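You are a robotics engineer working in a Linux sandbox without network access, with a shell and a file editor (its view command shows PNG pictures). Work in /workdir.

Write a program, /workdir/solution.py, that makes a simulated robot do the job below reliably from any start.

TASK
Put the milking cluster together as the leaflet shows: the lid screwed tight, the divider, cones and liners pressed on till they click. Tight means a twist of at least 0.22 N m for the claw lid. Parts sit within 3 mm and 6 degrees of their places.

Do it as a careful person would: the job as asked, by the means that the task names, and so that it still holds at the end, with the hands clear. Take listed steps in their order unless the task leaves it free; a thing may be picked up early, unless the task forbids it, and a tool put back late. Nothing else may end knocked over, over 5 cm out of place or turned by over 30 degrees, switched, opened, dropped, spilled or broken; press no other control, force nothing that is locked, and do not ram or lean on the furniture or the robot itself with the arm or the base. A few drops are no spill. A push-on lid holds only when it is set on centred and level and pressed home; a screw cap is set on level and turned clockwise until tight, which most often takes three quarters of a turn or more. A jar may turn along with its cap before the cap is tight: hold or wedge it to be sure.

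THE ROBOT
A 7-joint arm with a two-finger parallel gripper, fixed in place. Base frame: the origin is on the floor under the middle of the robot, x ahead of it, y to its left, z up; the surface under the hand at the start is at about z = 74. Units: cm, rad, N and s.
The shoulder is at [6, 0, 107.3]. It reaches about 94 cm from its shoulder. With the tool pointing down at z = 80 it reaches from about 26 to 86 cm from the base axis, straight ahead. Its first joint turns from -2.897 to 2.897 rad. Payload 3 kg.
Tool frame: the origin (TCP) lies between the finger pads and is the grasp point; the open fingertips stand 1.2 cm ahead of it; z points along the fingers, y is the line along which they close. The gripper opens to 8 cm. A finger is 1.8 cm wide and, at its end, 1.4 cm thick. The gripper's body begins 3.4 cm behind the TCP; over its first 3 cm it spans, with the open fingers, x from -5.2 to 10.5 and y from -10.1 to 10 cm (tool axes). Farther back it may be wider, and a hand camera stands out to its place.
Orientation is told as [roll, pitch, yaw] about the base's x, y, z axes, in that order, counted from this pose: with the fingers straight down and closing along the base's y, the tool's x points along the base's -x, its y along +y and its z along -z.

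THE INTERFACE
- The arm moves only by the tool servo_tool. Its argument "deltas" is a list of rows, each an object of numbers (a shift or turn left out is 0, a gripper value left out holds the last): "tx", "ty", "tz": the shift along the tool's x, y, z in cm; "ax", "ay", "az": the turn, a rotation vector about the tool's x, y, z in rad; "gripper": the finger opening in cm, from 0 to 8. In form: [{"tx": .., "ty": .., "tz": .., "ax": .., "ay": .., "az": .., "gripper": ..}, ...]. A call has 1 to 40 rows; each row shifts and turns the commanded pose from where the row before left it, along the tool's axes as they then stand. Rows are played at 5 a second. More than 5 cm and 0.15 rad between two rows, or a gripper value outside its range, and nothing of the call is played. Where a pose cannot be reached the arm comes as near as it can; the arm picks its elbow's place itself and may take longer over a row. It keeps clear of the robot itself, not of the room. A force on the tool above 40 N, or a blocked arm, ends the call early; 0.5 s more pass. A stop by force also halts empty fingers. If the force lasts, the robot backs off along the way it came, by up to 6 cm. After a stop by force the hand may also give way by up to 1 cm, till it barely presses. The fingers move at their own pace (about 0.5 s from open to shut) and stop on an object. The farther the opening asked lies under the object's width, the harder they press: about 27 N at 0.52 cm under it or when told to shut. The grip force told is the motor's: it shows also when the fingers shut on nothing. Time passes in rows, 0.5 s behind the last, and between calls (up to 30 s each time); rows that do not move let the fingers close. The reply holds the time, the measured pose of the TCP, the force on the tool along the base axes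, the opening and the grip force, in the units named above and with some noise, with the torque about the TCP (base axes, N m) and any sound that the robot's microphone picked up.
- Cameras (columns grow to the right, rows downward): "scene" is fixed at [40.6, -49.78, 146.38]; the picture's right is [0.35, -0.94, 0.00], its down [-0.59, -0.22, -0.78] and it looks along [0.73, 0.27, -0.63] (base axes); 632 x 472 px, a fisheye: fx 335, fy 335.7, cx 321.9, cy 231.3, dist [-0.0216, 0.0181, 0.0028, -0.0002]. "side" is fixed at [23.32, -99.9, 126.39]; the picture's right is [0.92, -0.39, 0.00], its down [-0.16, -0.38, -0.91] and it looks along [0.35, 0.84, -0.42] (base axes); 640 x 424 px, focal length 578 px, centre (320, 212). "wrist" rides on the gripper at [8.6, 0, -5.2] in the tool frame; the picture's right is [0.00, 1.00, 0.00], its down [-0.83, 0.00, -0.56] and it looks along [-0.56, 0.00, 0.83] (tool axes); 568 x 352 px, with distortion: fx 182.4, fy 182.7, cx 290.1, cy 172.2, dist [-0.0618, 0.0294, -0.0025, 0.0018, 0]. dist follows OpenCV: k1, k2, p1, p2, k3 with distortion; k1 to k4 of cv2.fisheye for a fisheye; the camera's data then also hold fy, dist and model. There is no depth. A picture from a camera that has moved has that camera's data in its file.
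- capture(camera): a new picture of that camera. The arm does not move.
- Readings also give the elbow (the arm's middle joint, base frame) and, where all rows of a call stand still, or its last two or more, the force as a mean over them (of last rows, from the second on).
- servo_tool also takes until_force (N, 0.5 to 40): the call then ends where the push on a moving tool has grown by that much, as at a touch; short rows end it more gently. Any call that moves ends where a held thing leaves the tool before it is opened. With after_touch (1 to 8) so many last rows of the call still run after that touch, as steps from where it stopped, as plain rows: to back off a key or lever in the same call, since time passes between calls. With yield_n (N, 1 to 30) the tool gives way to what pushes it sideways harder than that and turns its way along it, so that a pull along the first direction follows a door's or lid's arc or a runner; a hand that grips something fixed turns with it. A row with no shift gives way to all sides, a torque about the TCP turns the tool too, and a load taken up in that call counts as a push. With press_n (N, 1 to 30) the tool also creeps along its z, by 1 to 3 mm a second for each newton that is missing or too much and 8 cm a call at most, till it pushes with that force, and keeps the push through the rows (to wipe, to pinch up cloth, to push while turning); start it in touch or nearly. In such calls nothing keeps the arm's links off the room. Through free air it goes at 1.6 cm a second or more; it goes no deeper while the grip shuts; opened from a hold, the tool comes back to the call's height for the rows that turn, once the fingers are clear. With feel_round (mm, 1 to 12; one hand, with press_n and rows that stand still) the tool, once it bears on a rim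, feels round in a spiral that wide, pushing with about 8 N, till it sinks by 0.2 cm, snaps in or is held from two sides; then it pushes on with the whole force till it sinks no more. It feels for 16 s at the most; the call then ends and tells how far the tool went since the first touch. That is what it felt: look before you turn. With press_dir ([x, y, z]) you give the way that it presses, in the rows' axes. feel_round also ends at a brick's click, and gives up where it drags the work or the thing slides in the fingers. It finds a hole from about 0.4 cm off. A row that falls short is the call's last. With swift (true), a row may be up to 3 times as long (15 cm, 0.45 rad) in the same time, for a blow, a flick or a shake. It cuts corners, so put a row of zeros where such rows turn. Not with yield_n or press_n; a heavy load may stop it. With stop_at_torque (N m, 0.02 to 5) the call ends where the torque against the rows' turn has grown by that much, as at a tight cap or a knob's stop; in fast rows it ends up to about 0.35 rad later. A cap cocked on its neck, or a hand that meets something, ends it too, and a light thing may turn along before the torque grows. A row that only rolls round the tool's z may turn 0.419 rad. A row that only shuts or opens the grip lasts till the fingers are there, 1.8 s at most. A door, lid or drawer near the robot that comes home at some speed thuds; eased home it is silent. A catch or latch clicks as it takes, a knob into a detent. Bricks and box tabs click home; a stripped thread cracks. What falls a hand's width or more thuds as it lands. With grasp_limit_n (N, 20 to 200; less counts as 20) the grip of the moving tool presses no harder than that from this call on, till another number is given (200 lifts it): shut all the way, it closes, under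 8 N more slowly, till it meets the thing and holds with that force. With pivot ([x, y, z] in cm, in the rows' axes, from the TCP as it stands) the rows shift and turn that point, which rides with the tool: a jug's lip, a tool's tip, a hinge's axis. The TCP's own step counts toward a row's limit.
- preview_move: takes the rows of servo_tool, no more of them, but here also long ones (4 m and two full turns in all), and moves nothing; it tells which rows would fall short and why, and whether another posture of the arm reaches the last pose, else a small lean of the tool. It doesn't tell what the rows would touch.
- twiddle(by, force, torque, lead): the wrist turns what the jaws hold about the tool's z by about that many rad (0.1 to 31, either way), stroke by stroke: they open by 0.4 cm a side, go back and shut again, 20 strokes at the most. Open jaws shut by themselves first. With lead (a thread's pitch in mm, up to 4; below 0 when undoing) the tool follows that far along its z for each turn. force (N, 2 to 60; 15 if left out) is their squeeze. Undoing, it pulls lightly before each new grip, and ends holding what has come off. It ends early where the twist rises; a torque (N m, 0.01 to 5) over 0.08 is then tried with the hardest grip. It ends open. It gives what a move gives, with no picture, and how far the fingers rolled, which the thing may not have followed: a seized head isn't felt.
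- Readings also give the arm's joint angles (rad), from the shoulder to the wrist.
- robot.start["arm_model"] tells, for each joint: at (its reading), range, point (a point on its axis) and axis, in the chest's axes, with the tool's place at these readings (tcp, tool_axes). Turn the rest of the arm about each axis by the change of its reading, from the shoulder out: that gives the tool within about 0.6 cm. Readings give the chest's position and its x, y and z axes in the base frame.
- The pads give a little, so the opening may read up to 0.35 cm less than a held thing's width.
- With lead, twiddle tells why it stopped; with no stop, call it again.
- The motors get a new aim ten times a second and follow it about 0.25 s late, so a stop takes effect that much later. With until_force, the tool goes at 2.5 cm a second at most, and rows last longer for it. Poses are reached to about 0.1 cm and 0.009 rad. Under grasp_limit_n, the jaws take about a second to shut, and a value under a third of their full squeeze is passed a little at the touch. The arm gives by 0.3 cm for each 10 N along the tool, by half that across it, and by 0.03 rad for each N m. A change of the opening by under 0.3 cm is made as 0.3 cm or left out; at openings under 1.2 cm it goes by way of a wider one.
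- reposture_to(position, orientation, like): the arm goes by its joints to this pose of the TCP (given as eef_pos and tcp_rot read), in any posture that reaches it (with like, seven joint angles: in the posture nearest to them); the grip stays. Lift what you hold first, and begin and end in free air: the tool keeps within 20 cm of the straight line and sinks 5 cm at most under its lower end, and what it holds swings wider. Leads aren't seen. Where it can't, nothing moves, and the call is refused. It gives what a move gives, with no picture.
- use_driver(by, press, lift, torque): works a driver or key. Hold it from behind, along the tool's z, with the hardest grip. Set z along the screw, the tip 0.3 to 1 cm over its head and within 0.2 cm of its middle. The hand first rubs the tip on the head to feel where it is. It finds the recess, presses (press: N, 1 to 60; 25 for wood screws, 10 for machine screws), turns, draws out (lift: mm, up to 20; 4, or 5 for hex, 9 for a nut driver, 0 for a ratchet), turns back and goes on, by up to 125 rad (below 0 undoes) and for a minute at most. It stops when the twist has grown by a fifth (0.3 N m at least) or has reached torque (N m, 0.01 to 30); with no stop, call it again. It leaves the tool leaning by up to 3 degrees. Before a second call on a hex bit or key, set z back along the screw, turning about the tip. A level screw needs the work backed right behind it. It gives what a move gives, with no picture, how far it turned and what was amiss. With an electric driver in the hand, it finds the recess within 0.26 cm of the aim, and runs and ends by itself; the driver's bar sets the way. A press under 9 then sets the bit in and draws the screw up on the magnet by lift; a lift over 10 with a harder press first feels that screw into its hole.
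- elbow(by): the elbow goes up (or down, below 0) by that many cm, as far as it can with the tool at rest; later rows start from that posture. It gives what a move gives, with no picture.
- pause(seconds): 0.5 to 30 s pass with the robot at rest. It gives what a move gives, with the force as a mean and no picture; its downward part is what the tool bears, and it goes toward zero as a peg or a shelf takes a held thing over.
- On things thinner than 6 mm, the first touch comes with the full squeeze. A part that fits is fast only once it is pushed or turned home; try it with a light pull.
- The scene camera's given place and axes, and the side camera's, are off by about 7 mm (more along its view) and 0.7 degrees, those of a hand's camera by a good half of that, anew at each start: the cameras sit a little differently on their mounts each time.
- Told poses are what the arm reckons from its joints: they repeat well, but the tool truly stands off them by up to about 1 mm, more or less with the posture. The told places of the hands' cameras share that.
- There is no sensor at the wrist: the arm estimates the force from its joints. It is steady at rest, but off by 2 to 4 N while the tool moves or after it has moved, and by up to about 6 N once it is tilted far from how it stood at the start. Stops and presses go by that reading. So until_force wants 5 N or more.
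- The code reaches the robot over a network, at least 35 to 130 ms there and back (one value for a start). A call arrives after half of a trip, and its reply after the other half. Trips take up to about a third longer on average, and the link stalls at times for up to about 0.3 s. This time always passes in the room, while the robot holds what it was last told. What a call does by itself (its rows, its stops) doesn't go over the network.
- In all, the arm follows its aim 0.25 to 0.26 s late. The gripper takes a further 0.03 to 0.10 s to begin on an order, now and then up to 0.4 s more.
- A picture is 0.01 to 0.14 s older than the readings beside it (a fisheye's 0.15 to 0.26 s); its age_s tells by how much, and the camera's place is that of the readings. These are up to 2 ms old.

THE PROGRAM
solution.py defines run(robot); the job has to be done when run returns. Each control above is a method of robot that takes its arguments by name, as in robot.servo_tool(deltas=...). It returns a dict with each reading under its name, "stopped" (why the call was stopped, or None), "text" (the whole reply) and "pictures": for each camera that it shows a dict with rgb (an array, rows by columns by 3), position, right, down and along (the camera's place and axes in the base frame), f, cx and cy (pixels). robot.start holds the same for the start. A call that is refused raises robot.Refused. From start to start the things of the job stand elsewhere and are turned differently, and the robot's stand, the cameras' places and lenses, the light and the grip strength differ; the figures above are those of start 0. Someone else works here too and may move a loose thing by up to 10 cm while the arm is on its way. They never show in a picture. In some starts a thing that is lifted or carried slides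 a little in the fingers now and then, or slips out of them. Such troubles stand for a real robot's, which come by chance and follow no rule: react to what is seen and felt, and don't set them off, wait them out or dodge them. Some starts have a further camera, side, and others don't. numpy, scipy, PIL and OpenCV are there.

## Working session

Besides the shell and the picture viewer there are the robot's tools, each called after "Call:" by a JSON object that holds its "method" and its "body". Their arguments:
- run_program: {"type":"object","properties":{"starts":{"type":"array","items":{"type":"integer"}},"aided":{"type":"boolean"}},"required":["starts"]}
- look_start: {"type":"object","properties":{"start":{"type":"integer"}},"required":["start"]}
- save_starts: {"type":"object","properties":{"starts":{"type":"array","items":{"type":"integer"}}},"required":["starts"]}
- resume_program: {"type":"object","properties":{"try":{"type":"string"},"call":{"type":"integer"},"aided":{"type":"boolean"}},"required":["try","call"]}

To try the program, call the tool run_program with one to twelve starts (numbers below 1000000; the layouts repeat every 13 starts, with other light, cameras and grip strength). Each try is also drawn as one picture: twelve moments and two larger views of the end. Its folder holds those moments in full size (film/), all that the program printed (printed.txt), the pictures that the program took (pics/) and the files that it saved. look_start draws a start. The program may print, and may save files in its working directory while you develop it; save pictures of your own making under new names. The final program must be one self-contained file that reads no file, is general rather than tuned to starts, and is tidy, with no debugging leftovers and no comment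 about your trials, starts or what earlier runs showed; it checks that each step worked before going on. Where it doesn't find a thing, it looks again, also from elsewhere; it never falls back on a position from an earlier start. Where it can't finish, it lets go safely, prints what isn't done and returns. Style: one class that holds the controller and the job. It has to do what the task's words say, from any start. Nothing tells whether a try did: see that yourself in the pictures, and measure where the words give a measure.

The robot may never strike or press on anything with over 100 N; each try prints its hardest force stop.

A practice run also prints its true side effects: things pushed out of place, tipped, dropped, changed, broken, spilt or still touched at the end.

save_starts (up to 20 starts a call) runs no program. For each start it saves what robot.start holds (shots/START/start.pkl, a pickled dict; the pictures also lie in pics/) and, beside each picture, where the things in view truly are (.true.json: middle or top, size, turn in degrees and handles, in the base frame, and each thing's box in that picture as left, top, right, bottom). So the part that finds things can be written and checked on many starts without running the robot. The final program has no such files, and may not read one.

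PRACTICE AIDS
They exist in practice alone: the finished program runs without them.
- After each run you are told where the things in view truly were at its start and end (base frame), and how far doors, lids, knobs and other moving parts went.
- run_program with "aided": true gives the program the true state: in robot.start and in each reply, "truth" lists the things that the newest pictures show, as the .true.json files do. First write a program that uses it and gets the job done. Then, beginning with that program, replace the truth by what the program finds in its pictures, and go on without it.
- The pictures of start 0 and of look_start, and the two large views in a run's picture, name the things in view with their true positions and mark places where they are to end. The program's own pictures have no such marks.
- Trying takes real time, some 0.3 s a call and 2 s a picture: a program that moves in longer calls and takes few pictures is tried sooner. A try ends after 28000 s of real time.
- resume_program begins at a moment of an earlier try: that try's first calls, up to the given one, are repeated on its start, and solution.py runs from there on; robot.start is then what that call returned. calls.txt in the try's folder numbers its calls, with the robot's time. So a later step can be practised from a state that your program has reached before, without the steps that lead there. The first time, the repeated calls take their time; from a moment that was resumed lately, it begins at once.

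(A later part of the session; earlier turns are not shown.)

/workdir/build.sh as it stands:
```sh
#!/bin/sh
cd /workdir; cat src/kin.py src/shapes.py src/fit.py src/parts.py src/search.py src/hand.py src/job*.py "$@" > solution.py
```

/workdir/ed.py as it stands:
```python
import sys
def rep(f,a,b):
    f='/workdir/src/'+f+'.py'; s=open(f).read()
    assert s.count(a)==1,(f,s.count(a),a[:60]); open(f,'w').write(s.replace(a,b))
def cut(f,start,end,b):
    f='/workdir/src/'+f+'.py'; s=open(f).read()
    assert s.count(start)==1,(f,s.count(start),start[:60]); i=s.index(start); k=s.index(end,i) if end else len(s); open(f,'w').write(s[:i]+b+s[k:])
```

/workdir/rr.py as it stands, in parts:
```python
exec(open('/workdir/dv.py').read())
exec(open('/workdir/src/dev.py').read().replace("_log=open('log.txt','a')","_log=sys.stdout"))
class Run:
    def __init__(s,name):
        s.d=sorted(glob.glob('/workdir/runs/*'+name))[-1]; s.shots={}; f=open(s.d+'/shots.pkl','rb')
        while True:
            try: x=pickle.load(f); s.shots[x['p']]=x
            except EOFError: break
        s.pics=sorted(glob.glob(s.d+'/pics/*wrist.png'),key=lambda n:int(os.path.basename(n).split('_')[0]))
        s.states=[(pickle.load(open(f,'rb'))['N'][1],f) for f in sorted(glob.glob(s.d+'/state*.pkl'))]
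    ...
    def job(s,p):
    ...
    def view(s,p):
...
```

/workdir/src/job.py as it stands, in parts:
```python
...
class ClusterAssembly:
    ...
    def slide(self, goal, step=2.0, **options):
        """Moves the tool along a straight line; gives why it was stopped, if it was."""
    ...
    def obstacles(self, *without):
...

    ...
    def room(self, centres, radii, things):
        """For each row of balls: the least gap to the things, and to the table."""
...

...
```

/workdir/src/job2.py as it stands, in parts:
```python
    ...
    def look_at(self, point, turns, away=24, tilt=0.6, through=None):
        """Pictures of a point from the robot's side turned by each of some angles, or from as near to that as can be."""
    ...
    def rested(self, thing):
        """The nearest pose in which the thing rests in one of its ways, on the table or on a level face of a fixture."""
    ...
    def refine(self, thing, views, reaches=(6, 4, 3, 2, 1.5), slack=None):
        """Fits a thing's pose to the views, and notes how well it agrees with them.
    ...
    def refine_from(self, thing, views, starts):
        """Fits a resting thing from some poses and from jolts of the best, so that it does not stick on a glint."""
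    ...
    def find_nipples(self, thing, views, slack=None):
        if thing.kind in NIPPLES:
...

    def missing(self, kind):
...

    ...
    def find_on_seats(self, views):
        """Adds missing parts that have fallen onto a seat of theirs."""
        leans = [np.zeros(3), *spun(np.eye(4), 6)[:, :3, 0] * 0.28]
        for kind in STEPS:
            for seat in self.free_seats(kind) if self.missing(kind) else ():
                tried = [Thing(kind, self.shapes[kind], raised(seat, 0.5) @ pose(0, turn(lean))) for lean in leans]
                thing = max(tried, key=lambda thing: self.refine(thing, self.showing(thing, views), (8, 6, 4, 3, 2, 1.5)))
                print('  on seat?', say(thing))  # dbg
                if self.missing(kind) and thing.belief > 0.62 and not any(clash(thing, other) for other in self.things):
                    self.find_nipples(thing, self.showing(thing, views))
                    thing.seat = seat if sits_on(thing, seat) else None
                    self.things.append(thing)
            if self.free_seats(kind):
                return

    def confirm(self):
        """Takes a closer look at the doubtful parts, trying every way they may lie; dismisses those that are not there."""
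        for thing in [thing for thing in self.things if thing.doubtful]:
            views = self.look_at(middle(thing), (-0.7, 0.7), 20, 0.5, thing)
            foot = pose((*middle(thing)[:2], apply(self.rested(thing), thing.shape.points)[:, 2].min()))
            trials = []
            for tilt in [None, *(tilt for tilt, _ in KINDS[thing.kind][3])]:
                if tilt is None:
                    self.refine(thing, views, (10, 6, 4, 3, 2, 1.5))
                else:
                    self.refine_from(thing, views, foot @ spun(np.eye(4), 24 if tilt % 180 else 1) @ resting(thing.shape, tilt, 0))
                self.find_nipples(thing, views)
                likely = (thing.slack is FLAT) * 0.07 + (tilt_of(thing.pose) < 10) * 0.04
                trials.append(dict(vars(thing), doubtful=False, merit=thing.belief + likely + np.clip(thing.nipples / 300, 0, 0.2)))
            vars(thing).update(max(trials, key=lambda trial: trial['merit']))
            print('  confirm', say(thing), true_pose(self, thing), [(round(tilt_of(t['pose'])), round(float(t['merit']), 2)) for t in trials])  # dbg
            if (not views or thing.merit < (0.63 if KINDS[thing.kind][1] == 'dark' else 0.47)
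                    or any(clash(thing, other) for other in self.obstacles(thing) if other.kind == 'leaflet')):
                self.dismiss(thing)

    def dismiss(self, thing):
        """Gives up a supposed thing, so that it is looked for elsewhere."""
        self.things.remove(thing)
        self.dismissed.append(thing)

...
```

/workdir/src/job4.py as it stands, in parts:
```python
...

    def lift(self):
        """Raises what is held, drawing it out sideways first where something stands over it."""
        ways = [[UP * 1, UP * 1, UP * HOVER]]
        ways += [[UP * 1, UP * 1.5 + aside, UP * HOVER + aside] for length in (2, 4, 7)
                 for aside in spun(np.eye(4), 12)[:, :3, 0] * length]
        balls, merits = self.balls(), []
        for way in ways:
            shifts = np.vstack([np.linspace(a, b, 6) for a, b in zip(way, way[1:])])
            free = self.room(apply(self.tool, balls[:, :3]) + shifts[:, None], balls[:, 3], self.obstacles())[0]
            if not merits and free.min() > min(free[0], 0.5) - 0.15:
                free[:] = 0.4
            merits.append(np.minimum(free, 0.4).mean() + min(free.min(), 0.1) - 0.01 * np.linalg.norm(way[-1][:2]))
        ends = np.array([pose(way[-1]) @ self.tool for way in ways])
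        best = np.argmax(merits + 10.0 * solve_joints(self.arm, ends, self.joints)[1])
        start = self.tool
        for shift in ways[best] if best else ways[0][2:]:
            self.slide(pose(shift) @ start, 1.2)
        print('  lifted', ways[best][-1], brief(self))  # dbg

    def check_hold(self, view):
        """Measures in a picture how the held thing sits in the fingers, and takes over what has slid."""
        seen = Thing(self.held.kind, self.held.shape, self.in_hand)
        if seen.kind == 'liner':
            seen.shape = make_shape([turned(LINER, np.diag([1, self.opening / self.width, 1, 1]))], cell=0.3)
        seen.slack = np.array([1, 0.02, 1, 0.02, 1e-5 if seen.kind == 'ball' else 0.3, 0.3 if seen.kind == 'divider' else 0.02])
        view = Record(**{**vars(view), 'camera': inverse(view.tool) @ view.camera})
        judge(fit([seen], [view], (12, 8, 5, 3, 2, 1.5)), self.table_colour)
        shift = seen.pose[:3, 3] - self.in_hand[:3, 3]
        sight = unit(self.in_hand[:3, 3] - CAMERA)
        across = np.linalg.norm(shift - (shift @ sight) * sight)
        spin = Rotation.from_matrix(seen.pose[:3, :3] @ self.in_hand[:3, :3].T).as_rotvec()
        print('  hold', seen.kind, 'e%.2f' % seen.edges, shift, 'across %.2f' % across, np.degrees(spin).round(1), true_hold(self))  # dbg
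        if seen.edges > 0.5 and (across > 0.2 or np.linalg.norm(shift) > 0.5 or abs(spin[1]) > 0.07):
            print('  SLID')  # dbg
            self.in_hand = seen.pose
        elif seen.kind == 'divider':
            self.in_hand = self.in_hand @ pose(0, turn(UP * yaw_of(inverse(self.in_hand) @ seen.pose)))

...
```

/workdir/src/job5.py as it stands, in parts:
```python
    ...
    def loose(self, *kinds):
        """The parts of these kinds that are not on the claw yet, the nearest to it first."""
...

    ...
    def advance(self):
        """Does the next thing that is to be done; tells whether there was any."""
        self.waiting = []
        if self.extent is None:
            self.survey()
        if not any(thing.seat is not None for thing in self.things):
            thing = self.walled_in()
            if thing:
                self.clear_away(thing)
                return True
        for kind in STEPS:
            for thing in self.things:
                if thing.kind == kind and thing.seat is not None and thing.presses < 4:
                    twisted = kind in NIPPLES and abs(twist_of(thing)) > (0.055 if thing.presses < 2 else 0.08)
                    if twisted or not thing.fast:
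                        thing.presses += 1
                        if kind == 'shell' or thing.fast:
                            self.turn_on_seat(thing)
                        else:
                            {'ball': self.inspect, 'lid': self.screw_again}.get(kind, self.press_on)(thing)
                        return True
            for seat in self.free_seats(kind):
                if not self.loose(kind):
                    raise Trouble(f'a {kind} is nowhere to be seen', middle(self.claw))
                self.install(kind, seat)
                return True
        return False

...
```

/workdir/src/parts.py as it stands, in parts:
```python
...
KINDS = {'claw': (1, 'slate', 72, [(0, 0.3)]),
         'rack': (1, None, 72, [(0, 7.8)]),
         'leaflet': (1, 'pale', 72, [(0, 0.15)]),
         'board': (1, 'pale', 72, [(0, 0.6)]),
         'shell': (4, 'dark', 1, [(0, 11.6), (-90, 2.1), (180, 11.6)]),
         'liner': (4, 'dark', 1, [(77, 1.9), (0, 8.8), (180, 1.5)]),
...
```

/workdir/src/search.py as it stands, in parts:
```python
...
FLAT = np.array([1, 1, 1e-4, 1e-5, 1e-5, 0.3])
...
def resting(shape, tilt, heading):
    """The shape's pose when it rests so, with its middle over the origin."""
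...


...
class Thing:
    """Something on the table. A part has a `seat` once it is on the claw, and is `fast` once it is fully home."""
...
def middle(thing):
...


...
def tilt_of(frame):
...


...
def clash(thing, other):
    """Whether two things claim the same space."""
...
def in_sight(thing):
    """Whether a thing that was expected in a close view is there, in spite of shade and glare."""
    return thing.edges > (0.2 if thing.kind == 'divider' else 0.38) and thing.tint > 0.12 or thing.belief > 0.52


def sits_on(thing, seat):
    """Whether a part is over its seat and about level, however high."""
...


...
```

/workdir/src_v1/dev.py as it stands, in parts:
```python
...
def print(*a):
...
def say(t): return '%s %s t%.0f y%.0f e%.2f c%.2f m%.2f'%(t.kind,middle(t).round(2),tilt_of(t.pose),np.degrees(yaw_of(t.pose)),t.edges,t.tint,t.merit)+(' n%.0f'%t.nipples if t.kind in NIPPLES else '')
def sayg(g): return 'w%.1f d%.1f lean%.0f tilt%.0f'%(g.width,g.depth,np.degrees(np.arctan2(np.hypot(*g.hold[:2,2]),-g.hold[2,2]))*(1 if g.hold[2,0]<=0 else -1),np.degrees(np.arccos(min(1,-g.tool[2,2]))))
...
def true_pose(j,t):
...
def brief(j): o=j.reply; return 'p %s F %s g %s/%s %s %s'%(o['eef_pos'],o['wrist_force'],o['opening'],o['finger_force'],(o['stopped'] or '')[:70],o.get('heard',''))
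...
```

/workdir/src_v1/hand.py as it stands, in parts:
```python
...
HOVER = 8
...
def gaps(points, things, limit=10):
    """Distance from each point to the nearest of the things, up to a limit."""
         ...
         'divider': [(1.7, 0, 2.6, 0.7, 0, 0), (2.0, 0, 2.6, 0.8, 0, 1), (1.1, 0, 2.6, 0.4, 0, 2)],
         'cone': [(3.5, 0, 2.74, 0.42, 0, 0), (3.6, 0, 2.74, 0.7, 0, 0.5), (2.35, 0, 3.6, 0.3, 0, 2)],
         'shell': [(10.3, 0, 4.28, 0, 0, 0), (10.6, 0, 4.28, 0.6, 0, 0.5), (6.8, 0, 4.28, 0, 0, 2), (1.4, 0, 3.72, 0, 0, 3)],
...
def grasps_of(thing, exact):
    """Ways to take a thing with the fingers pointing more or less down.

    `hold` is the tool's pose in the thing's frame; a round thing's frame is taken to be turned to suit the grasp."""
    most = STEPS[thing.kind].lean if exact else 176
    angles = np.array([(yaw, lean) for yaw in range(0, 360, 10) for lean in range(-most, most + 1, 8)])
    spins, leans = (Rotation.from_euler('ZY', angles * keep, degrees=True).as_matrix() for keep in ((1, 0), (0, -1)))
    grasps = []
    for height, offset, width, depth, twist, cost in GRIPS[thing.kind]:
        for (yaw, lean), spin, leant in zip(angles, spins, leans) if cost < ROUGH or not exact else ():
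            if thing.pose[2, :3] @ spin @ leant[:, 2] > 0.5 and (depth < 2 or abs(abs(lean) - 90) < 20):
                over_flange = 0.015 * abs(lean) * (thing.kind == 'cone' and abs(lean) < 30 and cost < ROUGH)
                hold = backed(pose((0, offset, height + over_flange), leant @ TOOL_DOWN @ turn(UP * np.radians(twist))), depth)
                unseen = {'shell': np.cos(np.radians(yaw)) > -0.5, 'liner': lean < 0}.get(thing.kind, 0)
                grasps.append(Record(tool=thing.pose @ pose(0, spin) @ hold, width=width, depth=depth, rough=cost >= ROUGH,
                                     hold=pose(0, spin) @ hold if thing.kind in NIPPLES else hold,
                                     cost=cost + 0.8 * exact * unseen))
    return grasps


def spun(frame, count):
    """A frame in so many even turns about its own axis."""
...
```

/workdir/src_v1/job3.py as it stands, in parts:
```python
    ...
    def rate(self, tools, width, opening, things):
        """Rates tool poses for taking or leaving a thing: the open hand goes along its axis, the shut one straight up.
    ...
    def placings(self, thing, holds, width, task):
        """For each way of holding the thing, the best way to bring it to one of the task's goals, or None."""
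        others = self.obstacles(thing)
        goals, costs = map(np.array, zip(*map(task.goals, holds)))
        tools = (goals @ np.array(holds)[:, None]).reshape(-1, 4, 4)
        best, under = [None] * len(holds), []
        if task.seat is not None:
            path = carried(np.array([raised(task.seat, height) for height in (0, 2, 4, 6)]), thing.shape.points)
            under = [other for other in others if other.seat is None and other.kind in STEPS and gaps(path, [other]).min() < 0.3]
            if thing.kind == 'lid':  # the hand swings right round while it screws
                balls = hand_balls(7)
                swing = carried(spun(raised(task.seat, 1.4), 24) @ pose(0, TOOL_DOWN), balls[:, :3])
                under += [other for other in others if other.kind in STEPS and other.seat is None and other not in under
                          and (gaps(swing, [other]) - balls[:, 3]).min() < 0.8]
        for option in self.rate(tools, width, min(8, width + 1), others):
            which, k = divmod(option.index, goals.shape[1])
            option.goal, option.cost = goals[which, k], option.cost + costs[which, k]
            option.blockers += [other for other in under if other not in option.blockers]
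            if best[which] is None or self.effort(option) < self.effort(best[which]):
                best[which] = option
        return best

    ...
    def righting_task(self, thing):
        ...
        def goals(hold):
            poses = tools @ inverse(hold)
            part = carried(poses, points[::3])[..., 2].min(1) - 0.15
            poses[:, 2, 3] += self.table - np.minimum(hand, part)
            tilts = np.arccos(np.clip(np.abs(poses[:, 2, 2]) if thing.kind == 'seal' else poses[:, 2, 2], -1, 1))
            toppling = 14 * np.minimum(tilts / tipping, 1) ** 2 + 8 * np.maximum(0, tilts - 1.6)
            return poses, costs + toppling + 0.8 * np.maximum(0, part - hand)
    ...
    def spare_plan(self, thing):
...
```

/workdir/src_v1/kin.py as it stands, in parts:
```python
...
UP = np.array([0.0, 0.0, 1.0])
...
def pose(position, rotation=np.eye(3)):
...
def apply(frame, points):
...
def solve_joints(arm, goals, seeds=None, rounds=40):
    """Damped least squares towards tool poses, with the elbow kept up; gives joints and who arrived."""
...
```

```bash
cd /workdir && awk '$1>=989' runs/030_start44/log.txt | grep -E 'TROUBLE|plan|confirm|set down|STOP|Giving' | sed -E 's/ p \[.*//; s/\[\([0-9]+, .*//; s/ +/ /g' | cut -c1-150 | head -64
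```

```text
 989 c656 p122 TROUBLE the divider slipped out [69.77 37.56 74. ]
1049 c681 p127 confirm divider [65.86 33.03 75.57] t109 y15 e0.64 c0.85 m1.00 n63 | true-est [ 0.04 -0.13 -0.07] tilt 109 yaw 106 
1049 c681 p127 plan divider [65.86 33.03 75.57] t109 y15 e0.64 c0.85 m1.00 n63 spare cost 10.5 w2.6 d0.7 lean-88 tilt21 ['liner']
1049 c681 p127 plan liner [ 53.04 -42.68 76.13] t77 y6 e0.72 c0.88 m1.03 spare cost 1.5 w5.4 d0.7 lean88 tilt24 []
1113 c720 p132 set down liner [ 51.37 -38.76 76.13] t77 y140 e0.55 c0.99 m1.03 | true-est [ 0.03 -0.04 -0.03] tilt 77 yaw 30
1113 c720 p132 plan divider [65.86 33.03 75.57] t109 y15 e0.64 c0.85 m1.00 n63 spare cost 10.6 w2.6 d0.7 lean-88 tilt21 ['cone']
1113 c720 p132 plan cone [62.62 10.43 76.15] t0 y3 e0.63 c0.57 m0.88 spare cost 0.2 w2.7 d0.4 lean0 tilt0 []
1164 c756 p137 set down cone [63.29 17.25 76.15] t0 y90 e0.74 c0.99 m0.88 | true-est [ 0.11 -0.05 -0.05] tilt 0 yaw 39
1164 c756 p137 plan divider [65.86 33.03 75.57] t109 y15 e0.64 c0.85 m1.00 n63 spare cost 11.2 w2.6 d0.7 lean-88 tilt21 []
1222 c796 p142 set down divider [51.33 9.94 75.1 ] t0 y16 e0.00 c0.00 m1.00 n-36 | true-est [-5.83 0.16 0.4 ] tilt 109 yaw 90
1268 c818 p147 confirm divider [45.4 10.16 75.57] t109 y0 e0.73 c0.81 m1.04 n63 | true-est [ 0.1 -0.06 -0.07] tilt 109 yaw 90 
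1268 c818 p147 plan divider [45.4 10.16 75.57] t109 y0 e0.73 c0.81 m1.04 n63 spare cost 9.2 w2.6 d0.7 lean-88 tilt21 []
1333 c860 p152 set down divider [49.14 9.43 75.1 ] t0 y-23 e0.14 c0.11 m1.04 n-6 | true-est [-2.34 0.87 0. ] tilt 180 yaw 146
1370 c882 p157 confirm divider [46.9 10.39 75.1 ] t180 y0 e0.83 c0.93 m1.15 n66 | true-est [-0.1 -0.09 -0. ] tilt 180 yaw 146 
1370 c882 p157 plan divider [46.9 10.39 75.1 ] t180 y0 e0.83 c0.93 m1.15 n66 spare cost 23.7 w2.6 d0.4 lean-160 tilt20 []
1426 c921 p162 set down divider [51.38 11.38 75.81] t109 y146 e0.42 c0.63 m1.15 n34 | true-est [ 0.02 -0.18 -0.31] tilt 109 yaw -22
1426 c921 p162 plan divider [51.38 11.38 75.81] t109 y146 e0.42 c0.63 m1.15 n34 spare cost 13.3 w2.6 d0.7 lean56 tilt53 []
1452 c934 p164 TROUBLE the divider is not where it was [51.39 11.27 75.81]
1473 c950 p167 plan divider [51.48 11.13 75.57] t109 y159 e0.86 c0.65 m1.15 n34 spare cost 14.9 w2.6 d0.7 lean-88 tilt21 []
1536 c990 p172 set down divider [52.07 11.52 75.1 ] t0 y-1 e0.13 c0.26 m1.15 n1 | true-est [-1.37 1.28 0.4 ] tilt 109 yaw 136
1579 c1012 p177 confirm divider [50.74 12.81 75.57] t109 y135 e0.72 c0.68 m0.95 n55 | true-est [-0.04 -0.01 -0.07] tilt 109 yaw 136 
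1579 c1012 p177 plan divider [50.74 12.81 75.57] t109 y135 e0.72 c0.68 m0.95 n55 spare cost 11.3 w2.6 d0.8 lean-96 tilt17 []
1613 c1028 p179 STOP servo_tool at 40 N [50.28, 13.2, 76.06] ['advance', 'install', 'carry_out', 'pick']
1643 c1051 p182 set down divider [51.73 12.43 75.1 ] t0 y57 e0.11 c0.21 m0.95 n1 
1680 c1073 p187 confirm divider [50.18 13.32 75.1 ] t180 y54 e0.79 c0.82 m1.07 n70 
1680 c1073 p187 plan divider [50.18 13.32 75.1 ] t180 y54 e0.79 c0.82 m1.07 n70 spare cost 23.9 w2.6 d0.4 lean-160 tilt20 []
1735 c1111 p192 set down divider [49.82 13.02 76.02] t109 y179 e0.00 c0.00 m1.07 n-36 
1775 c1132 p197 confirm divider [35.95 3.07 75.1 ] t180 y-129 e0.72 c0.83 m1.04 n59 
1775 c1132 p197 plan divider [35.95 3.07 75.1 ] t180 y-129 e0.72 c0.83 m1.04 n59 spare cost 26.0 w2.6 d0.4 lean-160 tilt20 []
1831 c1172 p202 set down divider [59.9 29.1 75.88] t109 y-129 e0.43 c0.48 m1.04 n8 | true-est [-0.1 -0.4 -0.78] tilt 180 yaw 178
1858 c1194 p207 confirm divider [59.88 28.82 75.1 ] t180 y-178 e0.81 c0.87 m1.11 n71 | true-est [-0.08 -0.12 -0. ] tilt 180 yaw 178 
1858 c1194 p207 plan divider [59.88 28.82 75.1 ] t180 y-178 e0.81 c0.87 m1.11 n71 spare cost 27.5 w2.6 d0.4 lean-168 tilt12 []
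1912 c1231 p212 set down divider [52.2 11.33 75.9 ] t109 y-171 e0.25 c0.37 m1.11 n-1 
1947 c1253 p217 confirm divider [53.56 10.8 75.1 ] t180 y67 e0.70 c0.90 m1.06 n58 
1947 c1253 p217 plan divider [53.56 10.8 75.1 ] t180 y67 e0.70 c0.90 m1.06 n58 spare cost 23.9 w2.6 d0.4 lean-160 tilt20 []
2003 c1292 p222 set down divider [48.99 12.02 75.75] t109 y168 e0.40 c0.51 m1.06 n17 | true-est [ 0.71 -0.22 -0.65] tilt 180 yaw 167
2029 c1314 p227 confirm divider [49.73 11.87 75.1 ] t180 y4 e0.87 c0.92 m1.17 n73 | true-est [-0.03 -0.07 -0. ] tilt 180 yaw 167 
2029 c1314 p227 plan divider [49.73 11.87 75.1 ] t180 y4 e0.87 c0.92 m1.17 n73 spare cost 26.7 w2.6 d0.4 lean-160 tilt20 []
2078 c1349 p232 set down divider [51.32 11.41 75.88] t109 y52 e0.49 c0.57 m1.17 n22 | true-est [ 0.08 -0.11 -0.38] tilt 109 yaw 68
2078 c1349 p232 plan divider [51.32 11.41 75.88] t109 y52 e0.49 c0.57 m1.17 n22 spare cost 16.2 w2.6 d0.7 lean56 tilt53 []
2138 c1390 p237 set down divider [50.78 11.21 75.32] t17 y88 e0.30 c0.33 m1.17 n-8 | true-est [ 2.32 -0.01 -0.22] tilt 0 yaw 90
2173 c1412 p242 confirm divider [53.08 11.36 75.1 ] t0 y0 e0.84 c0.87 m1.14 n52 | true-est [ 0.02 -0.16 0. ] tilt 0 yaw 90 
2173 c1412 p242 plan divider [53.08 11.36 75.1 ] t0 y0 e0.84 c0.87 m1.14 n52 seat cost 0.1 w2.6 d0.7 lean0 tilt0 []
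2396 c1586 p260 plan cone [42.19 -5.84 76.15] t0 y-0 e0.90 c0.87 m0.80 seat cost 0.4 w2.7 d0.4 lean-16 tilt16 []
2459 c1640 p264 plan cone [63.5 17.23 76.15] t0 y90 e0.90 c0.76 m0.88 seat cost 0.1 w2.7 d0.4 lean0 tilt0 []
2484 c1660 p266 TROUBLE the cone slipped out [69.66 8.41 74. ]
2523 c1683 p271 confirm cone [75. -4.65 76.6 ] t0 y17 e0.14 c0.05 m0.19 | true-est [-1.6 3.05 3.6 ] tilt 0 yaw 92 
2642 c1756 p290 confirm cone [ 84.5 -13.14 75.7 ] t75 y-97 e0.73 c0.80 m0.83 | true-est [-0.1 -0.16 0. ] tilt 75 yaw 160 
2642 c1756 p290 plan cone [53.58 21.35 76.15] t0 y0 e0.72 c0.80 m0.97 seat cost 0.2 w2.7 d0.4 lean-8 tilt8 []
2709 c1810 p294 plan cone [67.39 26.83 76.15] t0 y-0 e0.69 c0.93 m1.10 seat cost 0.1 w2.7 d0.4 lean0 tilt0 []
2768 c1860 p298 TROUBLE no cone can be taken [ 84.5 -13.14 75.7 ]
2799 c1885 p303 confirm cone [ 84.49 -13.13 75.69] t75 y-98 e0.66 c0.82 m0.81 | true-est [-0.09 -0.17 0.01] tilt 75 yaw 160 
2799 c1885 p303 TROUBLE no cone can be taken [ 84.49 -13.13 75.69]
2844 c1910 p308 confirm cone [71.07 -1.97 76.6 ] t0 y-17 e0.22 c0.03 m0.20 | true-est [2.33 0.37 3.6 ] tilt 0 yaw 92 
2965 c1978 p327 confirm cone [ 72.41 -13.91 76.6 ] t0 y1 e0.24 c0.08 m0.25 | true-est [ 0.99 -0.49 3.6 ] tilt 0 yaw 162 
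3069 c2042 p344 TROUBLE a cone is nowhere to be seen [66.97 -7.93 76.8 ]
3139 c2066 p349 confirm cone [ 84.47 -13.12 75.7 ] t75 y-93 e0.64 c0.80 m0.79 | true-est [-0.07 -0.18 -0. ] tilt 75 yaw 160 
3139 c2066 p349 TROUBLE no cone can be taken [ 84.47 -13.12 75.7 ]
3172 c2090 p354 confirm cone [ 84.49 -13.15 75.7 ] t75 y-94 e0.71 c0.83 m0.83 | true-est [-0.09 -0.15 -0. ] tilt 75 yaw 160 
3172 c2090 p354 TROUBLE no cone can be taken [ 84.49 -13.15 75.7 ]
3217 c2115 p359 confirm cone [72.89 -1.11 76.15] t0 y-7 e0.27 c0.09 m0.27 | true-est [ 0.51 -0.49 4.05] tilt 0 yaw 92 
3245 c2125 p361 confirm cone [73.19 -0.49 76.6 ] t0 y1 e0.24 c0.09 m0.26 | true-est [ 0.21 -1.11 3.6 ] tilt 0 yaw 92 
3269 c2135 p363 confirm cone [ 74.68 -14.04 76.6 ] t0 y2 e0.29 c0.33 m0.42 | true-est [-1.28 -0.36 3.6 ] tilt 0 yaw 162 
3387 c2206 p382 confirm cone [ 73.11 -15.56 76.15] t0 y-17 e0.25 c0.04 m0.21 | true-est [0.29 1.16 4.05] tilt 0 yaw 162 
```

```bash
cd /workdir && cat > p11.py <<'EOF'
from ed import *
rep('job2',"""                if self.missing(kind) and thing.belief > 0.62 and not any(clash(thing, other) for other in self.things):
""","""                rivals = [other for other in self.things if other.kind == kind]
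                if self.missing(kind) and thing.belief > 0.48 and not any(clash(thing, other) for other in rivals):
""")
rep('job2',"""                    thing.seat = seat if sits_on(thing, seat) else None
""","""                    thing.seat = seat if sits_on(thing, seat) else None
                    thing.doubtful = thing.seat is None
""")
cut('job2',"    def confirm","    def dismiss",'''    def confirm(self):
        """Takes a closer look at the doubtful parts, trying every way they may lie; dismisses those that are not there."""
        for thing in [thing for thing in self.things if thing.doubtful]:
            views, found = self.look_at(middle(thing), (-0.7, 0.7), 20, 0.5, thing), thing.pose
            foot = pose((*middle(thing)[:2], apply(self.rested(thing), thing.shape.points)[:, 2].min()))
            trials = [dict(doubtful=False, merit=0.0)]
            for tilt in [None, *(tilt for tilt, _ in KINDS[thing.kind][3])] if views else ():
                if tilt is None:
                    self.refine(thing, views, (10, 6, 4, 3, 2, 1.5))
                else:
                    self.refine_from(thing, views, foot @ spun(np.eye(4), 24 if tilt % 180 else 1) @ resting(thing.shape, tilt, 0))
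                self.find_nipples(thing, views)
                merit = thing.belief + 0.07 * (thing.slack is FLAT) + 0.04 * (tilt_of(thing.pose) < 10)
                merit += np.clip(thing.nipples / 300, 0, 0.2) - 0.25 * (thing.kind == 'divider' and thing.nipples < 20)
                trials.append(dict(vars(thing), doubtful=False, merit=merit))
            vars(thing).update(max(trials, key=lambda trial: trial['merit']))
            print('  confirm', say(thing), true_pose(self, thing), [(round(tilt_of(t['pose'])), round(float(t['merit']), 2)) for t in trials[1:]])  # dbg
            if (thing.merit < (0.63 if KINDS[thing.kind][1] == 'dark' else 0.47)
                    or any(clash(thing, other) for other in self.things if other.kind == 'leaflet')):
                thing.pose = found
                self.dismiss(thing)

''')
rep('search',"return thing.edges > (0.2 if thing.kind == 'divider' else 0.38) and thing.tint > 0.12 or thing.belief > 0.52",
 "return thing.edges > (0.2 if thing.kind == 'divider' or thing.tint > 0.5 else 0.38) and thing.tint > 0.12")
rep('job3',"for option in self.rate(tools, width, min(8, width + 1), others):","for option in self.rate(tools, width, min(8, width + (3 if task.seat is None else 1)), others):")
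rep('job3',"8 * np.maximum(0, tilts - 1.6)","8 * np.maximum(0, tilts - 1.4)")
rep('hand',"(2.35, 0, 3.6, 0.3, 0, 2)],","(2.35, 0, 3.6, 0.3, 0, 2), (2.15, 0, 4.3, 0.6, 90, 4)],")
rep('hand',"(depth < 2 or abs(abs(lean) - 90) < 20)","(twist < 60 or abs(abs(lean) - 90) < (20 if depth > 2 else 5))")
rep('job5',"if kind == 'shell' or thing.fast:","if kind == 'shell' or twisted and (thing.fast or thing.presses == 1):")
cut('job4',"    def lift","    def check_hold",'''    def lift(self):
        """Raises what is held; it is first drawn aside where something stands over it, or inwards at the end of the reach."""
        ways = [[UP * 1, UP * 1, UP * HOVER]]
        ways += [[UP * 1, UP * 1.5 + aside, UP * HOVER + aside] for length in (2, 4, 7)
                 for aside in spun(np.eye(4), 12)[:, :3, 0] * length]
        balls, merits, start = self.balls(), [], self.tool
        for way in ways:
            shifts = np.vstack([np.linspace(a, b, 6) for a, b in zip(way, way[1:])])
            free = self.room(apply(start, balls[:, :3]) + shifts[:, None], balls[:, 3], self.obstacles())[0]
            if not merits and free.min() > min(free[0], 0.5) - 0.15:
                free[:] = 0.4
            far = np.linalg.norm((start[:3, 3] + way[-1] - self.arm.points[0])[:2]) - 79
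            merits.append(np.minimum(free, 0.4).mean() + min(free.min(), 0.1) - 0.01 * np.linalg.norm(way[-1][:2])
                          - 0.025 * max(0, far))
        ends = np.array([pose(way[-1]) @ start for way in ways])
        best = np.argmax(merits + 10.0 * solve_joints(self.arm, ends, self.joints)[1])
        for shift in ways[best] if best else ways[0][2:]:
            self.slide(pose(shift) @ start, 1.2)
        print('  lifted', ways[best][-1], brief(self))  # dbg

''')
EOF
python3 p11.py; ./build.sh; cat > e.py <<'EOF'
exec(open('rr.py').read())
R=Run('030_start44'); j=R.job(295)
def show(t):
    t0=time.time(); p=j.spare_plan(t); o=''
    if p: q=j.placings(t,[p.grasp.hold],p.grasp.width,p.task)[0]; o='cost %.1f %s %s -> tilt %.0f drop %.1f'%(p.cost,sayg(p.grasp),[b.kind for b in p.blockers],tilt_of(q.goal),apply(q.goal,t.shape.points)[:,2].min()-74)
    print(say(t),o,'%.0fs'%(time.time()-t0))
for t in j.loose('cone'): show(t)
t=j.loose('cone')[-1]
for t in j.loose('cone'): j.things.remove(t)
rng=np.random.default_rng(0)
for k in range(14):
    for _ in range(999):
        kind,tilt=[('cone',75),('cone',105),('cone',0),('divider',0)][k%4]
        t=Thing(kind,j.shapes[kind],pose((67+rng.uniform(-9,9),-8+rng.uniform(-9,9),74.45))@resting(j.shapes[kind],tilt,rng.uniform(0,6.3)))
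        if gaps(apply(t.pose,t.shape.points)+UP*.15,j.things).min()>0: break
    j.things.append(t); show(t); j.things.remove(t)
EOF
timeout 570 python3 e.py 2>&1 | cut -c1-170
```

```text
cone [ 84.5  -13.14  75.7 ] t75 y-97 e0.73 c0.80 m0.83  0s
cone [67.39 26.83 76.15] t0 y-0 e0.69 c0.93 m1.10 cost 0.2 w2.7 d0.4 lean0 tilt0 [] -> tilt 0 drop 0.2 2s
cone [75.66 -4.66 76.14] t75 y-125 e0.00 c0.00 m0.00 cost 21.0 w4.3 d0.6 lean-88 tilt16 [] -> tilt 88 drop 0.2 1s
cone [66.75 -0.99 76.31] t105 y-23 e0.00 c0.00 m0.00 cost 23.2 w3.6 d0.3 lean136 tilt32 [] -> tilt 115 drop 0.2 1s
cone [ 64.05 -14.29  76.6 ] t0 y163 e0.00 c0.00 m0.00 cost 1.1 w2.7 d0.4 lean8 tilt8 [] -> tilt 0 drop 0.2 1s
divider [ 65.28 -13.43  75.55] t0 y33 e0.00 c0.00 m0.00 n0  0s
cone [65.93  0.18 76.14] t75 y-180 e0.00 c0.00 m0.00 cost 2.2 w2.7 d0.7 lean-56 tilt33 [] -> tilt 0 drop 0.2 1s
cone [75.08 -8.72 76.31] t105 y-86 e0.00 c0.00 m0.00  0s
cone [72.8  -8.36 76.6 ] t0 y84 e0.00 c0.00 m0.00 cost 1.8 w2.7 d0.4 lean0 tilt0 [] -> tilt 0 drop 0.2 1s
divider [58.73 -3.82 75.55] t0 y-138 e0.00 c0.00 m0.00 n0 cost 2.1 w2.6 d0.7 lean0 tilt0 [] -> tilt 0 drop 0.2 1s
cone [58.51 -4.05 76.14] t75 y6 e0.00 c0.00 m0.00 cost 20.7 w4.3 d0.6 lean88 tilt13 [] -> tilt 88 drop 0.2 2s
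cone [72.57 -6.91 76.31] t105 y104 e0.00 c0.00 m0.00  0s
cone [65.43 -2.27 76.6 ] t0 y-134 e0.00 c0.00 m0.00 cost 1.1 w2.7 d0.4 lean24 tilt24 [] -> tilt 0 drop 0.2 1s
divider [ 75.26 -10.35  75.55] t0 y-161 e0.00 c0.00 m0.00 n0  0s
cone [68.69 -1.73 76.14] t75 y53 e0.00 c0.00 m0.00  0s
cone [65.32 -0.62 76.31] t105 y16 e0.00 c0.00 m0.00 cost 7.1 w2.7 d0.7 lean-88 tilt26 [] -> tilt 2 drop 2.4 2s
```

```bash
cd /workdir; ls; wc -l src/*.py; cat build.sh; ls runs | tail -20
```

```text
P.pkl
all.sh
base.py
build.sh
c1.py
d1.py
d2.py
d3.py
d4.py
d5.py
d6.py
d7.py
dv.py
e.py
ed.py
geo.py
last.py
lg.sh
lib.py
m1.py
m2.py
m3.py
m4.py
mosaic.py
mv.py
off.py
p1.py
p10.py
p11.py
p2.py
p3.py
p4.py
p5.py
p6.py
p7.py
p8.py
p9.py
pics
pv.py
rr.py
runs
sets.pkl
shots
solution.py
src
src_v0
src_v1
start0
t1.py
t2.py
t3.py
t4.py
t5.py
t6.py
t7.py
t8.py
tr.py
tt.py
v
    48 src/dev.py
    14 src/drop.py
    87 src/explore.py
   165 src/fit.py
   105 src/hand.py
   147 src/job.py
   234 src/job2.py
   167 src/job3.py
   157 src/job4.py
   321 src/job5.py
    96 src/kin.py
    80 src/parts.py
   171 src/search.py
    89 src/shapes.py
  1881 total
#!/bin/sh
cd /workdir; cat src/kin.py src/shapes.py src/fit.py src/parts.py src/search.py src/hand.py src/job*.py "$@" > solution.py
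027_start32
027_start33
027_start34
027_start35
027_start36
027_start37
027_start38
028_start34
028_start36
028_start42
029_start42
029_start44
029_start47
029_start49
030_start39
030_start40
030_start42
030_start44
030_start47
030_start49
```

```bash
cd /workdir; cat src/dev.py; cat src/job.py
```

```text
import pickle, time, traceback
_log=open('log.txt','a'); _J=[None]; _N=[0,0]
def print(*a):
    _log.write(('%4d c%d p%d '%(_J[0].reply['time_s'],_N[0],_N[1]) if _J[0] else '')+' '.join(str(x) for x in a)+'\n'); _log.flush()
np.set_printoptions(precision=2,suppress=True,linewidth=200)
def say(t): return '%s %s t%.0f y%.0f e%.2f c%.2f m%.2f'%(t.kind,middle(t).round(2),tilt_of(t.pose),np.degrees(yaw_of(t.pose)),t.edges,t.tint,t.merit)+(' n%.0f'%t.nipples if t.kind in NIPPLES else '')
def sayg(g): return 'w%.1f d%.1f lean%.0f tilt%.0f'%(g.width,g.depth,np.degrees(np.arctan2(np.hypot(*g.hold[:2,2]),-g.hold[2,2]))*(1 if g.hold[2,0]<=0 else -1),np.degrees(np.arccos(min(1,-g.tool[2,2]))))
def _near(j,t):
    T=[q for q in getattr(j.robot,'last_truth',None) or [] if q['name'].endswith(t.kind)]
    return min(T,key=lambda q:np.linalg.norm(np.array(q['centre'])-middle(t)),default=None)
def true_pose(j,t):
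    q=_near(j,t)
    if not q: return ''
    c=apply(t.pose,t.shape.middle if t.kind=='shell' else UP*t.shape.middle[2])
    return '| true-est %s tilt %d yaw %d'%((np.array(q['centre'])-c).round(2),q['tilt'],q['yaw'])
def true_hold(j): return true_pose(j,j.held) if j.held else ''
def brief(j): o=j.reply; return 'p %s F %s g %s/%s %s %s'%(o['eef_pos'],o['wrist_force'],o['opening'],o['finger_force'],(o['stopped'] or '')[:70],o.get('heard',''))
def goto(j,T):
    q,ok=solve_joints(j.arm,T[None]); assert ok[0],'no ik'; j.travel(T,q[0])
class Spy:
    def __init__(s,r): s.r=r; s.start=r.start; s.Refused=r.Refused; s.last_truth=None
    def __getattr__(s,n):
        def call(**k):
            _N[0]+=1; o=getattr(s.r,n)(**k); _N[1]+=n=='capture'
            if 'truth' in o: s.last_truth=o['truth']
            if n=='capture' and _J[0]:
                j=_J[0]; pickle.dump(dict(p=_N[1],truth=o.get('truth'),opening=j.opening,tool=j.tool,in_hand=j.in_hand,width=j.width,held=j.held and j.held.kind),open('shots.pkl','ab'))
            if o.get('heard') not in (None,'snap'): print('  HEARD',o['heard'])
            if 'limit' in (o.get('stopped') or ''): print('  STOP',n,o['stopped'].split('limit')[1][:9],o['eef_pos'],[f.name for f in traceback.extract_stack()][-7:-3])
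            for key in o:
                if 'reach' in key: print('  REACH',str(o[key])[:120])
            return o
        return call
def dump(j,f):
    pickle.dump(dict(things=[{k:v for k,v in vars(t).items() if k!='shape'} for t in j.things],mount=j.mount,table_colour=j.table_colour,extent=j.extent,rack_home=j.rack_home,N=list(_N)),open(f,'wb'))
def undump(j,f):
    d=pickle.load(open(f,'rb')); j.things=[]
    for v in d.pop('things'): t=Thing(v['kind'],j.shapes[v['kind']],v['pose']); vars(t).update(v); j.things.append(t)
    _N[:]=d.pop('N'); vars(j).update(d); j.claw=j.things[0]; return j
class Logged(ClusterAssembly):
    def advance(s):
        dump(s,'state%04d.pkl'%_N[0]); return ClusterAssembly.advance(s)
def run(robot):
    if 'arm_model' not in robot.start: robot.start['arm_model']=None
    j=Logged(Spy(robot)); _J[0]=j
    try: j.run()
    except Exception: print(traceback.format_exc())


class Trouble(Exception):
    """Something went otherwise than planned; `place` is where to look for what may have moved."""

    def __init__(self, what, place=None):
        super().__init__(what)
        self.place = place


class ClusterAssembly:
    """Drives the arm and puts the milking cluster together."""

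    def __init__(self, robot):
        self.robot = robot
        self.arm = make_arm(robot.start)
        self.shapes = make_shapes()
        self.things, self.waiting, self.dismissed = [], [], []
        self.claw = self.extent = self.rack_home = None
        self.held = self.in_hand = self.width = None
        self.table, self.table_colour = 74.0, None
        self.mount = np.zeros(6)
        self.clicked = False
        self.dice = np.random.default_rng(1)
        self.note(robot.start)

    # ------------------------------------------------------------ moving

    def note(self, reply):
        self.reply, self.joints, self.opening = reply, np.array(reply['joint angles']), reply['opening']
        self.tool = pose(reply['eef_pos'], Rotation.from_euler('xyz', reply['tcp_rot']).as_matrix() @ TOOL_DOWN)
        self.clicked |= 'snap' in reply.get('heard', '')
        if self.held and (self.opening < 0.4 * self.width or reply['finger_force'] < 1):
            lost, self.held = self.held, None
            self.things.remove(lost)
            raise Trouble(f'the {lost.kind} slipped out', self.tool[:3, 3] * (1, 1, 0) + UP * self.table)
        if self.held:
            self.held.pose = self.tool @ self.in_hand
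        return reply

    def command(self, name, **arguments):
        return self.note(getattr(self.robot, name)(**arguments))

    def slide(self, goal, step=2.0, **options):
        """Moves the tool along a straight line; gives why it was stopped, if it was."""
        start = self.tool
        shift = goal[:3, 3] - start[:3, 3]
        spin = Rotation.from_matrix(start[:3, :3].T @ goal[:3, :3]).as_rotvec()
        count = int(min(39, max(np.linalg.norm(shift) / step, np.linalg.norm(spin) / 0.1) + 1))
        rows = [dict(zip(('tx', 'ty', 'tz', 'ax', 'ay', 'az'),
                         (np.r_[shift @ start[:3, :3] @ turn(spin * k / count), spin] / count).tolist()))
                for k in range(count)]
        return self.command('servo_tool', deltas=rows + [{'tz': 0.0}], **options)['stopped']

    def settle(self, goal):
        """Goes to a pose and corrects what the joints leave over."""
        for _ in range(4):
            left = inverse(self.tool) @ goal
            if np.linalg.norm(left[:3, 3]) < 0.04 and Rotation.from_matrix(left[:3, :3]).magnitude() < 0.006:
                return
            if self.slide(goal, until_force=15):
                break
        if np.linalg.norm(self.tool[:3, 3] - goal[:3, 3]) > 0.4:
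            raise Trouble('the hand did not get to its place', goal[:3, 3])

    def grip(self, opening):
        for _ in range(3):
            if not self.command('servo_tool', deltas=[{'gripper': float(opening)}, {'tz': 0.0}])['stopped']:
                break

    def obstacles(self, *without):
        return [thing for thing in self.things if all(thing is not other for other in (self.held, *without))]

    def balls(self, opening=None):
        """The balls that cover the hand and what it holds."""
        balls = hand_balls(self.opening if opening is None else opening)
        if self.held:
            points = apply(self.in_hand, self.held.shape.points[::max(1, len(self.held.shape.points) // 70)])
            balls = np.vstack([balls, np.c_[points, np.full(len(points), 0.3)]])
        return balls

    def room(self, centres, radii, things):
        """For each row of balls: the least gap to the things, and to the table."""
        return (gaps(centres, things) - radii).min(-1), (centres[..., 2] - radii).min(-1) - self.table

    def ways(self, goal):
        """Corners of ways through joint space: straight, arched by the shoulder, or rising straight up at both ends."""
        ends, shoulder = np.array([self.joints, goal]), np.eye(7)[1]
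        yield ends
        for lift, height in ((0.08, 0), (0.16, 0), (0.25, 7), (0.35, 14), (0.5, 22)):
            for inset in (0.25, 0):
                yield [ends[0], *(ends + inset * (ends[::-1] - ends) - lift * shoulder), ends[1]]
            if height:
                high = solve_joints(self.arm, raised(forward(self.arm, ends)[:, 7], height), ends)[0]
                yield [ends[0], high[0], high.mean(0) - lift / 2 * shoulder, high[1], ends[1]]

    def route(self, goal):
        """The first of these ways that keeps well over everything on the table, or else the roomiest free one."""
        balls, best = self.balls(), (-np.inf, None)
        for corners in self.ways(goal):
            frames = forward(self.arm, np.vstack([np.linspace(a, b, int(25 * np.abs(b - a).max()) + 8)
                                                  for a, b in zip(corners, corners[1:])]))
            centres = np.hstack([carried(frames[:, 7], balls[:, :3]), forearm_balls(self.arm, frames)])
            free, height = self.room(centres, np.r_[balls[:, 3], [6.5] * 4], self.obstacles())
            out, home = (np.linalg.norm(centres - centres[end], axis=-1).max(1) for end in (0, -1))
            spare = min((value - np.minimum(wanted, np.minimum(value[0] + slope * out, value[-1] + slope * home))).min()
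                        for value, wanted, slope in ((free, 3, 0.15), (height, 13, 0.25)))
            if spare > best[0] and free.min() > min(0.5, free[0] - 0.2, free[-1] - 0.2):
                best = (spare, corners[1:])
            if best[0] > -0.4:
                break
        if best[1] is None:
            raise Trouble('there is no free way')
        return best[1]

    def hop(self, joints, tool=None, halvings=2):
        tool = forward(self.arm, joints)[0, 7] if tool is None else tool
        angles = Rotation.from_matrix(tool[:3, :3] @ TOOL_DOWN).as_euler('xyz')
        try:
            stopped = self.command('reposture_to', position=tool[:3, 3].tolist(), orientation=angles.tolist(),
                                   like=joints.tolist())['stopped']
        except self.robot.Refused as refusal:
            if not halvings:
                raise Trouble(str(refusal))
            self.hop((self.joints + joints) / 2, None, halvings - 1)
            return self.hop(joints, tool, halvings - 1)
        if stopped:
            raise Trouble(stopped, self.tool[:3, 3])

    def travel(self, tool, joints):
        """Goes to a tool pose through free air, in hops short enough to follow the planned way."""
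        way = [self.joints]
        for corner in self.route(joints):
            way += list(np.linspace(way[-1], corner, int(np.abs(corner - way[-1]).max() / 0.8) + 2)[1:])
        for step in way[1:-1]:
            self.hop(step)
        self.hop(joints, tool)

    def reachable(self, tools, balls, things, least):
        """Indices of the tool poses that the arm reaches with that much room; with joints and room for each."""
        free = np.minimum(*self.room(carried(tools, balls[:, :3]), balls[:, 3], things))
        index = np.flatnonzero((free >= least) & (np.linalg.norm(tools[:, :3, 3] - self.arm.points[0], axis=1) < 95))
        if not len(index):
            return index, np.zeros((0, 7)), free[index]
        joints, arrived = solve_joints(self.arm, tools[index])
        arrived &= np.minimum(*self.room(forearm_balls(self.arm, forward(self.arm, joints)), 6.5, things)) > 0.5
        return index[arrived], joints[arrived], free[index[arrived]]
```

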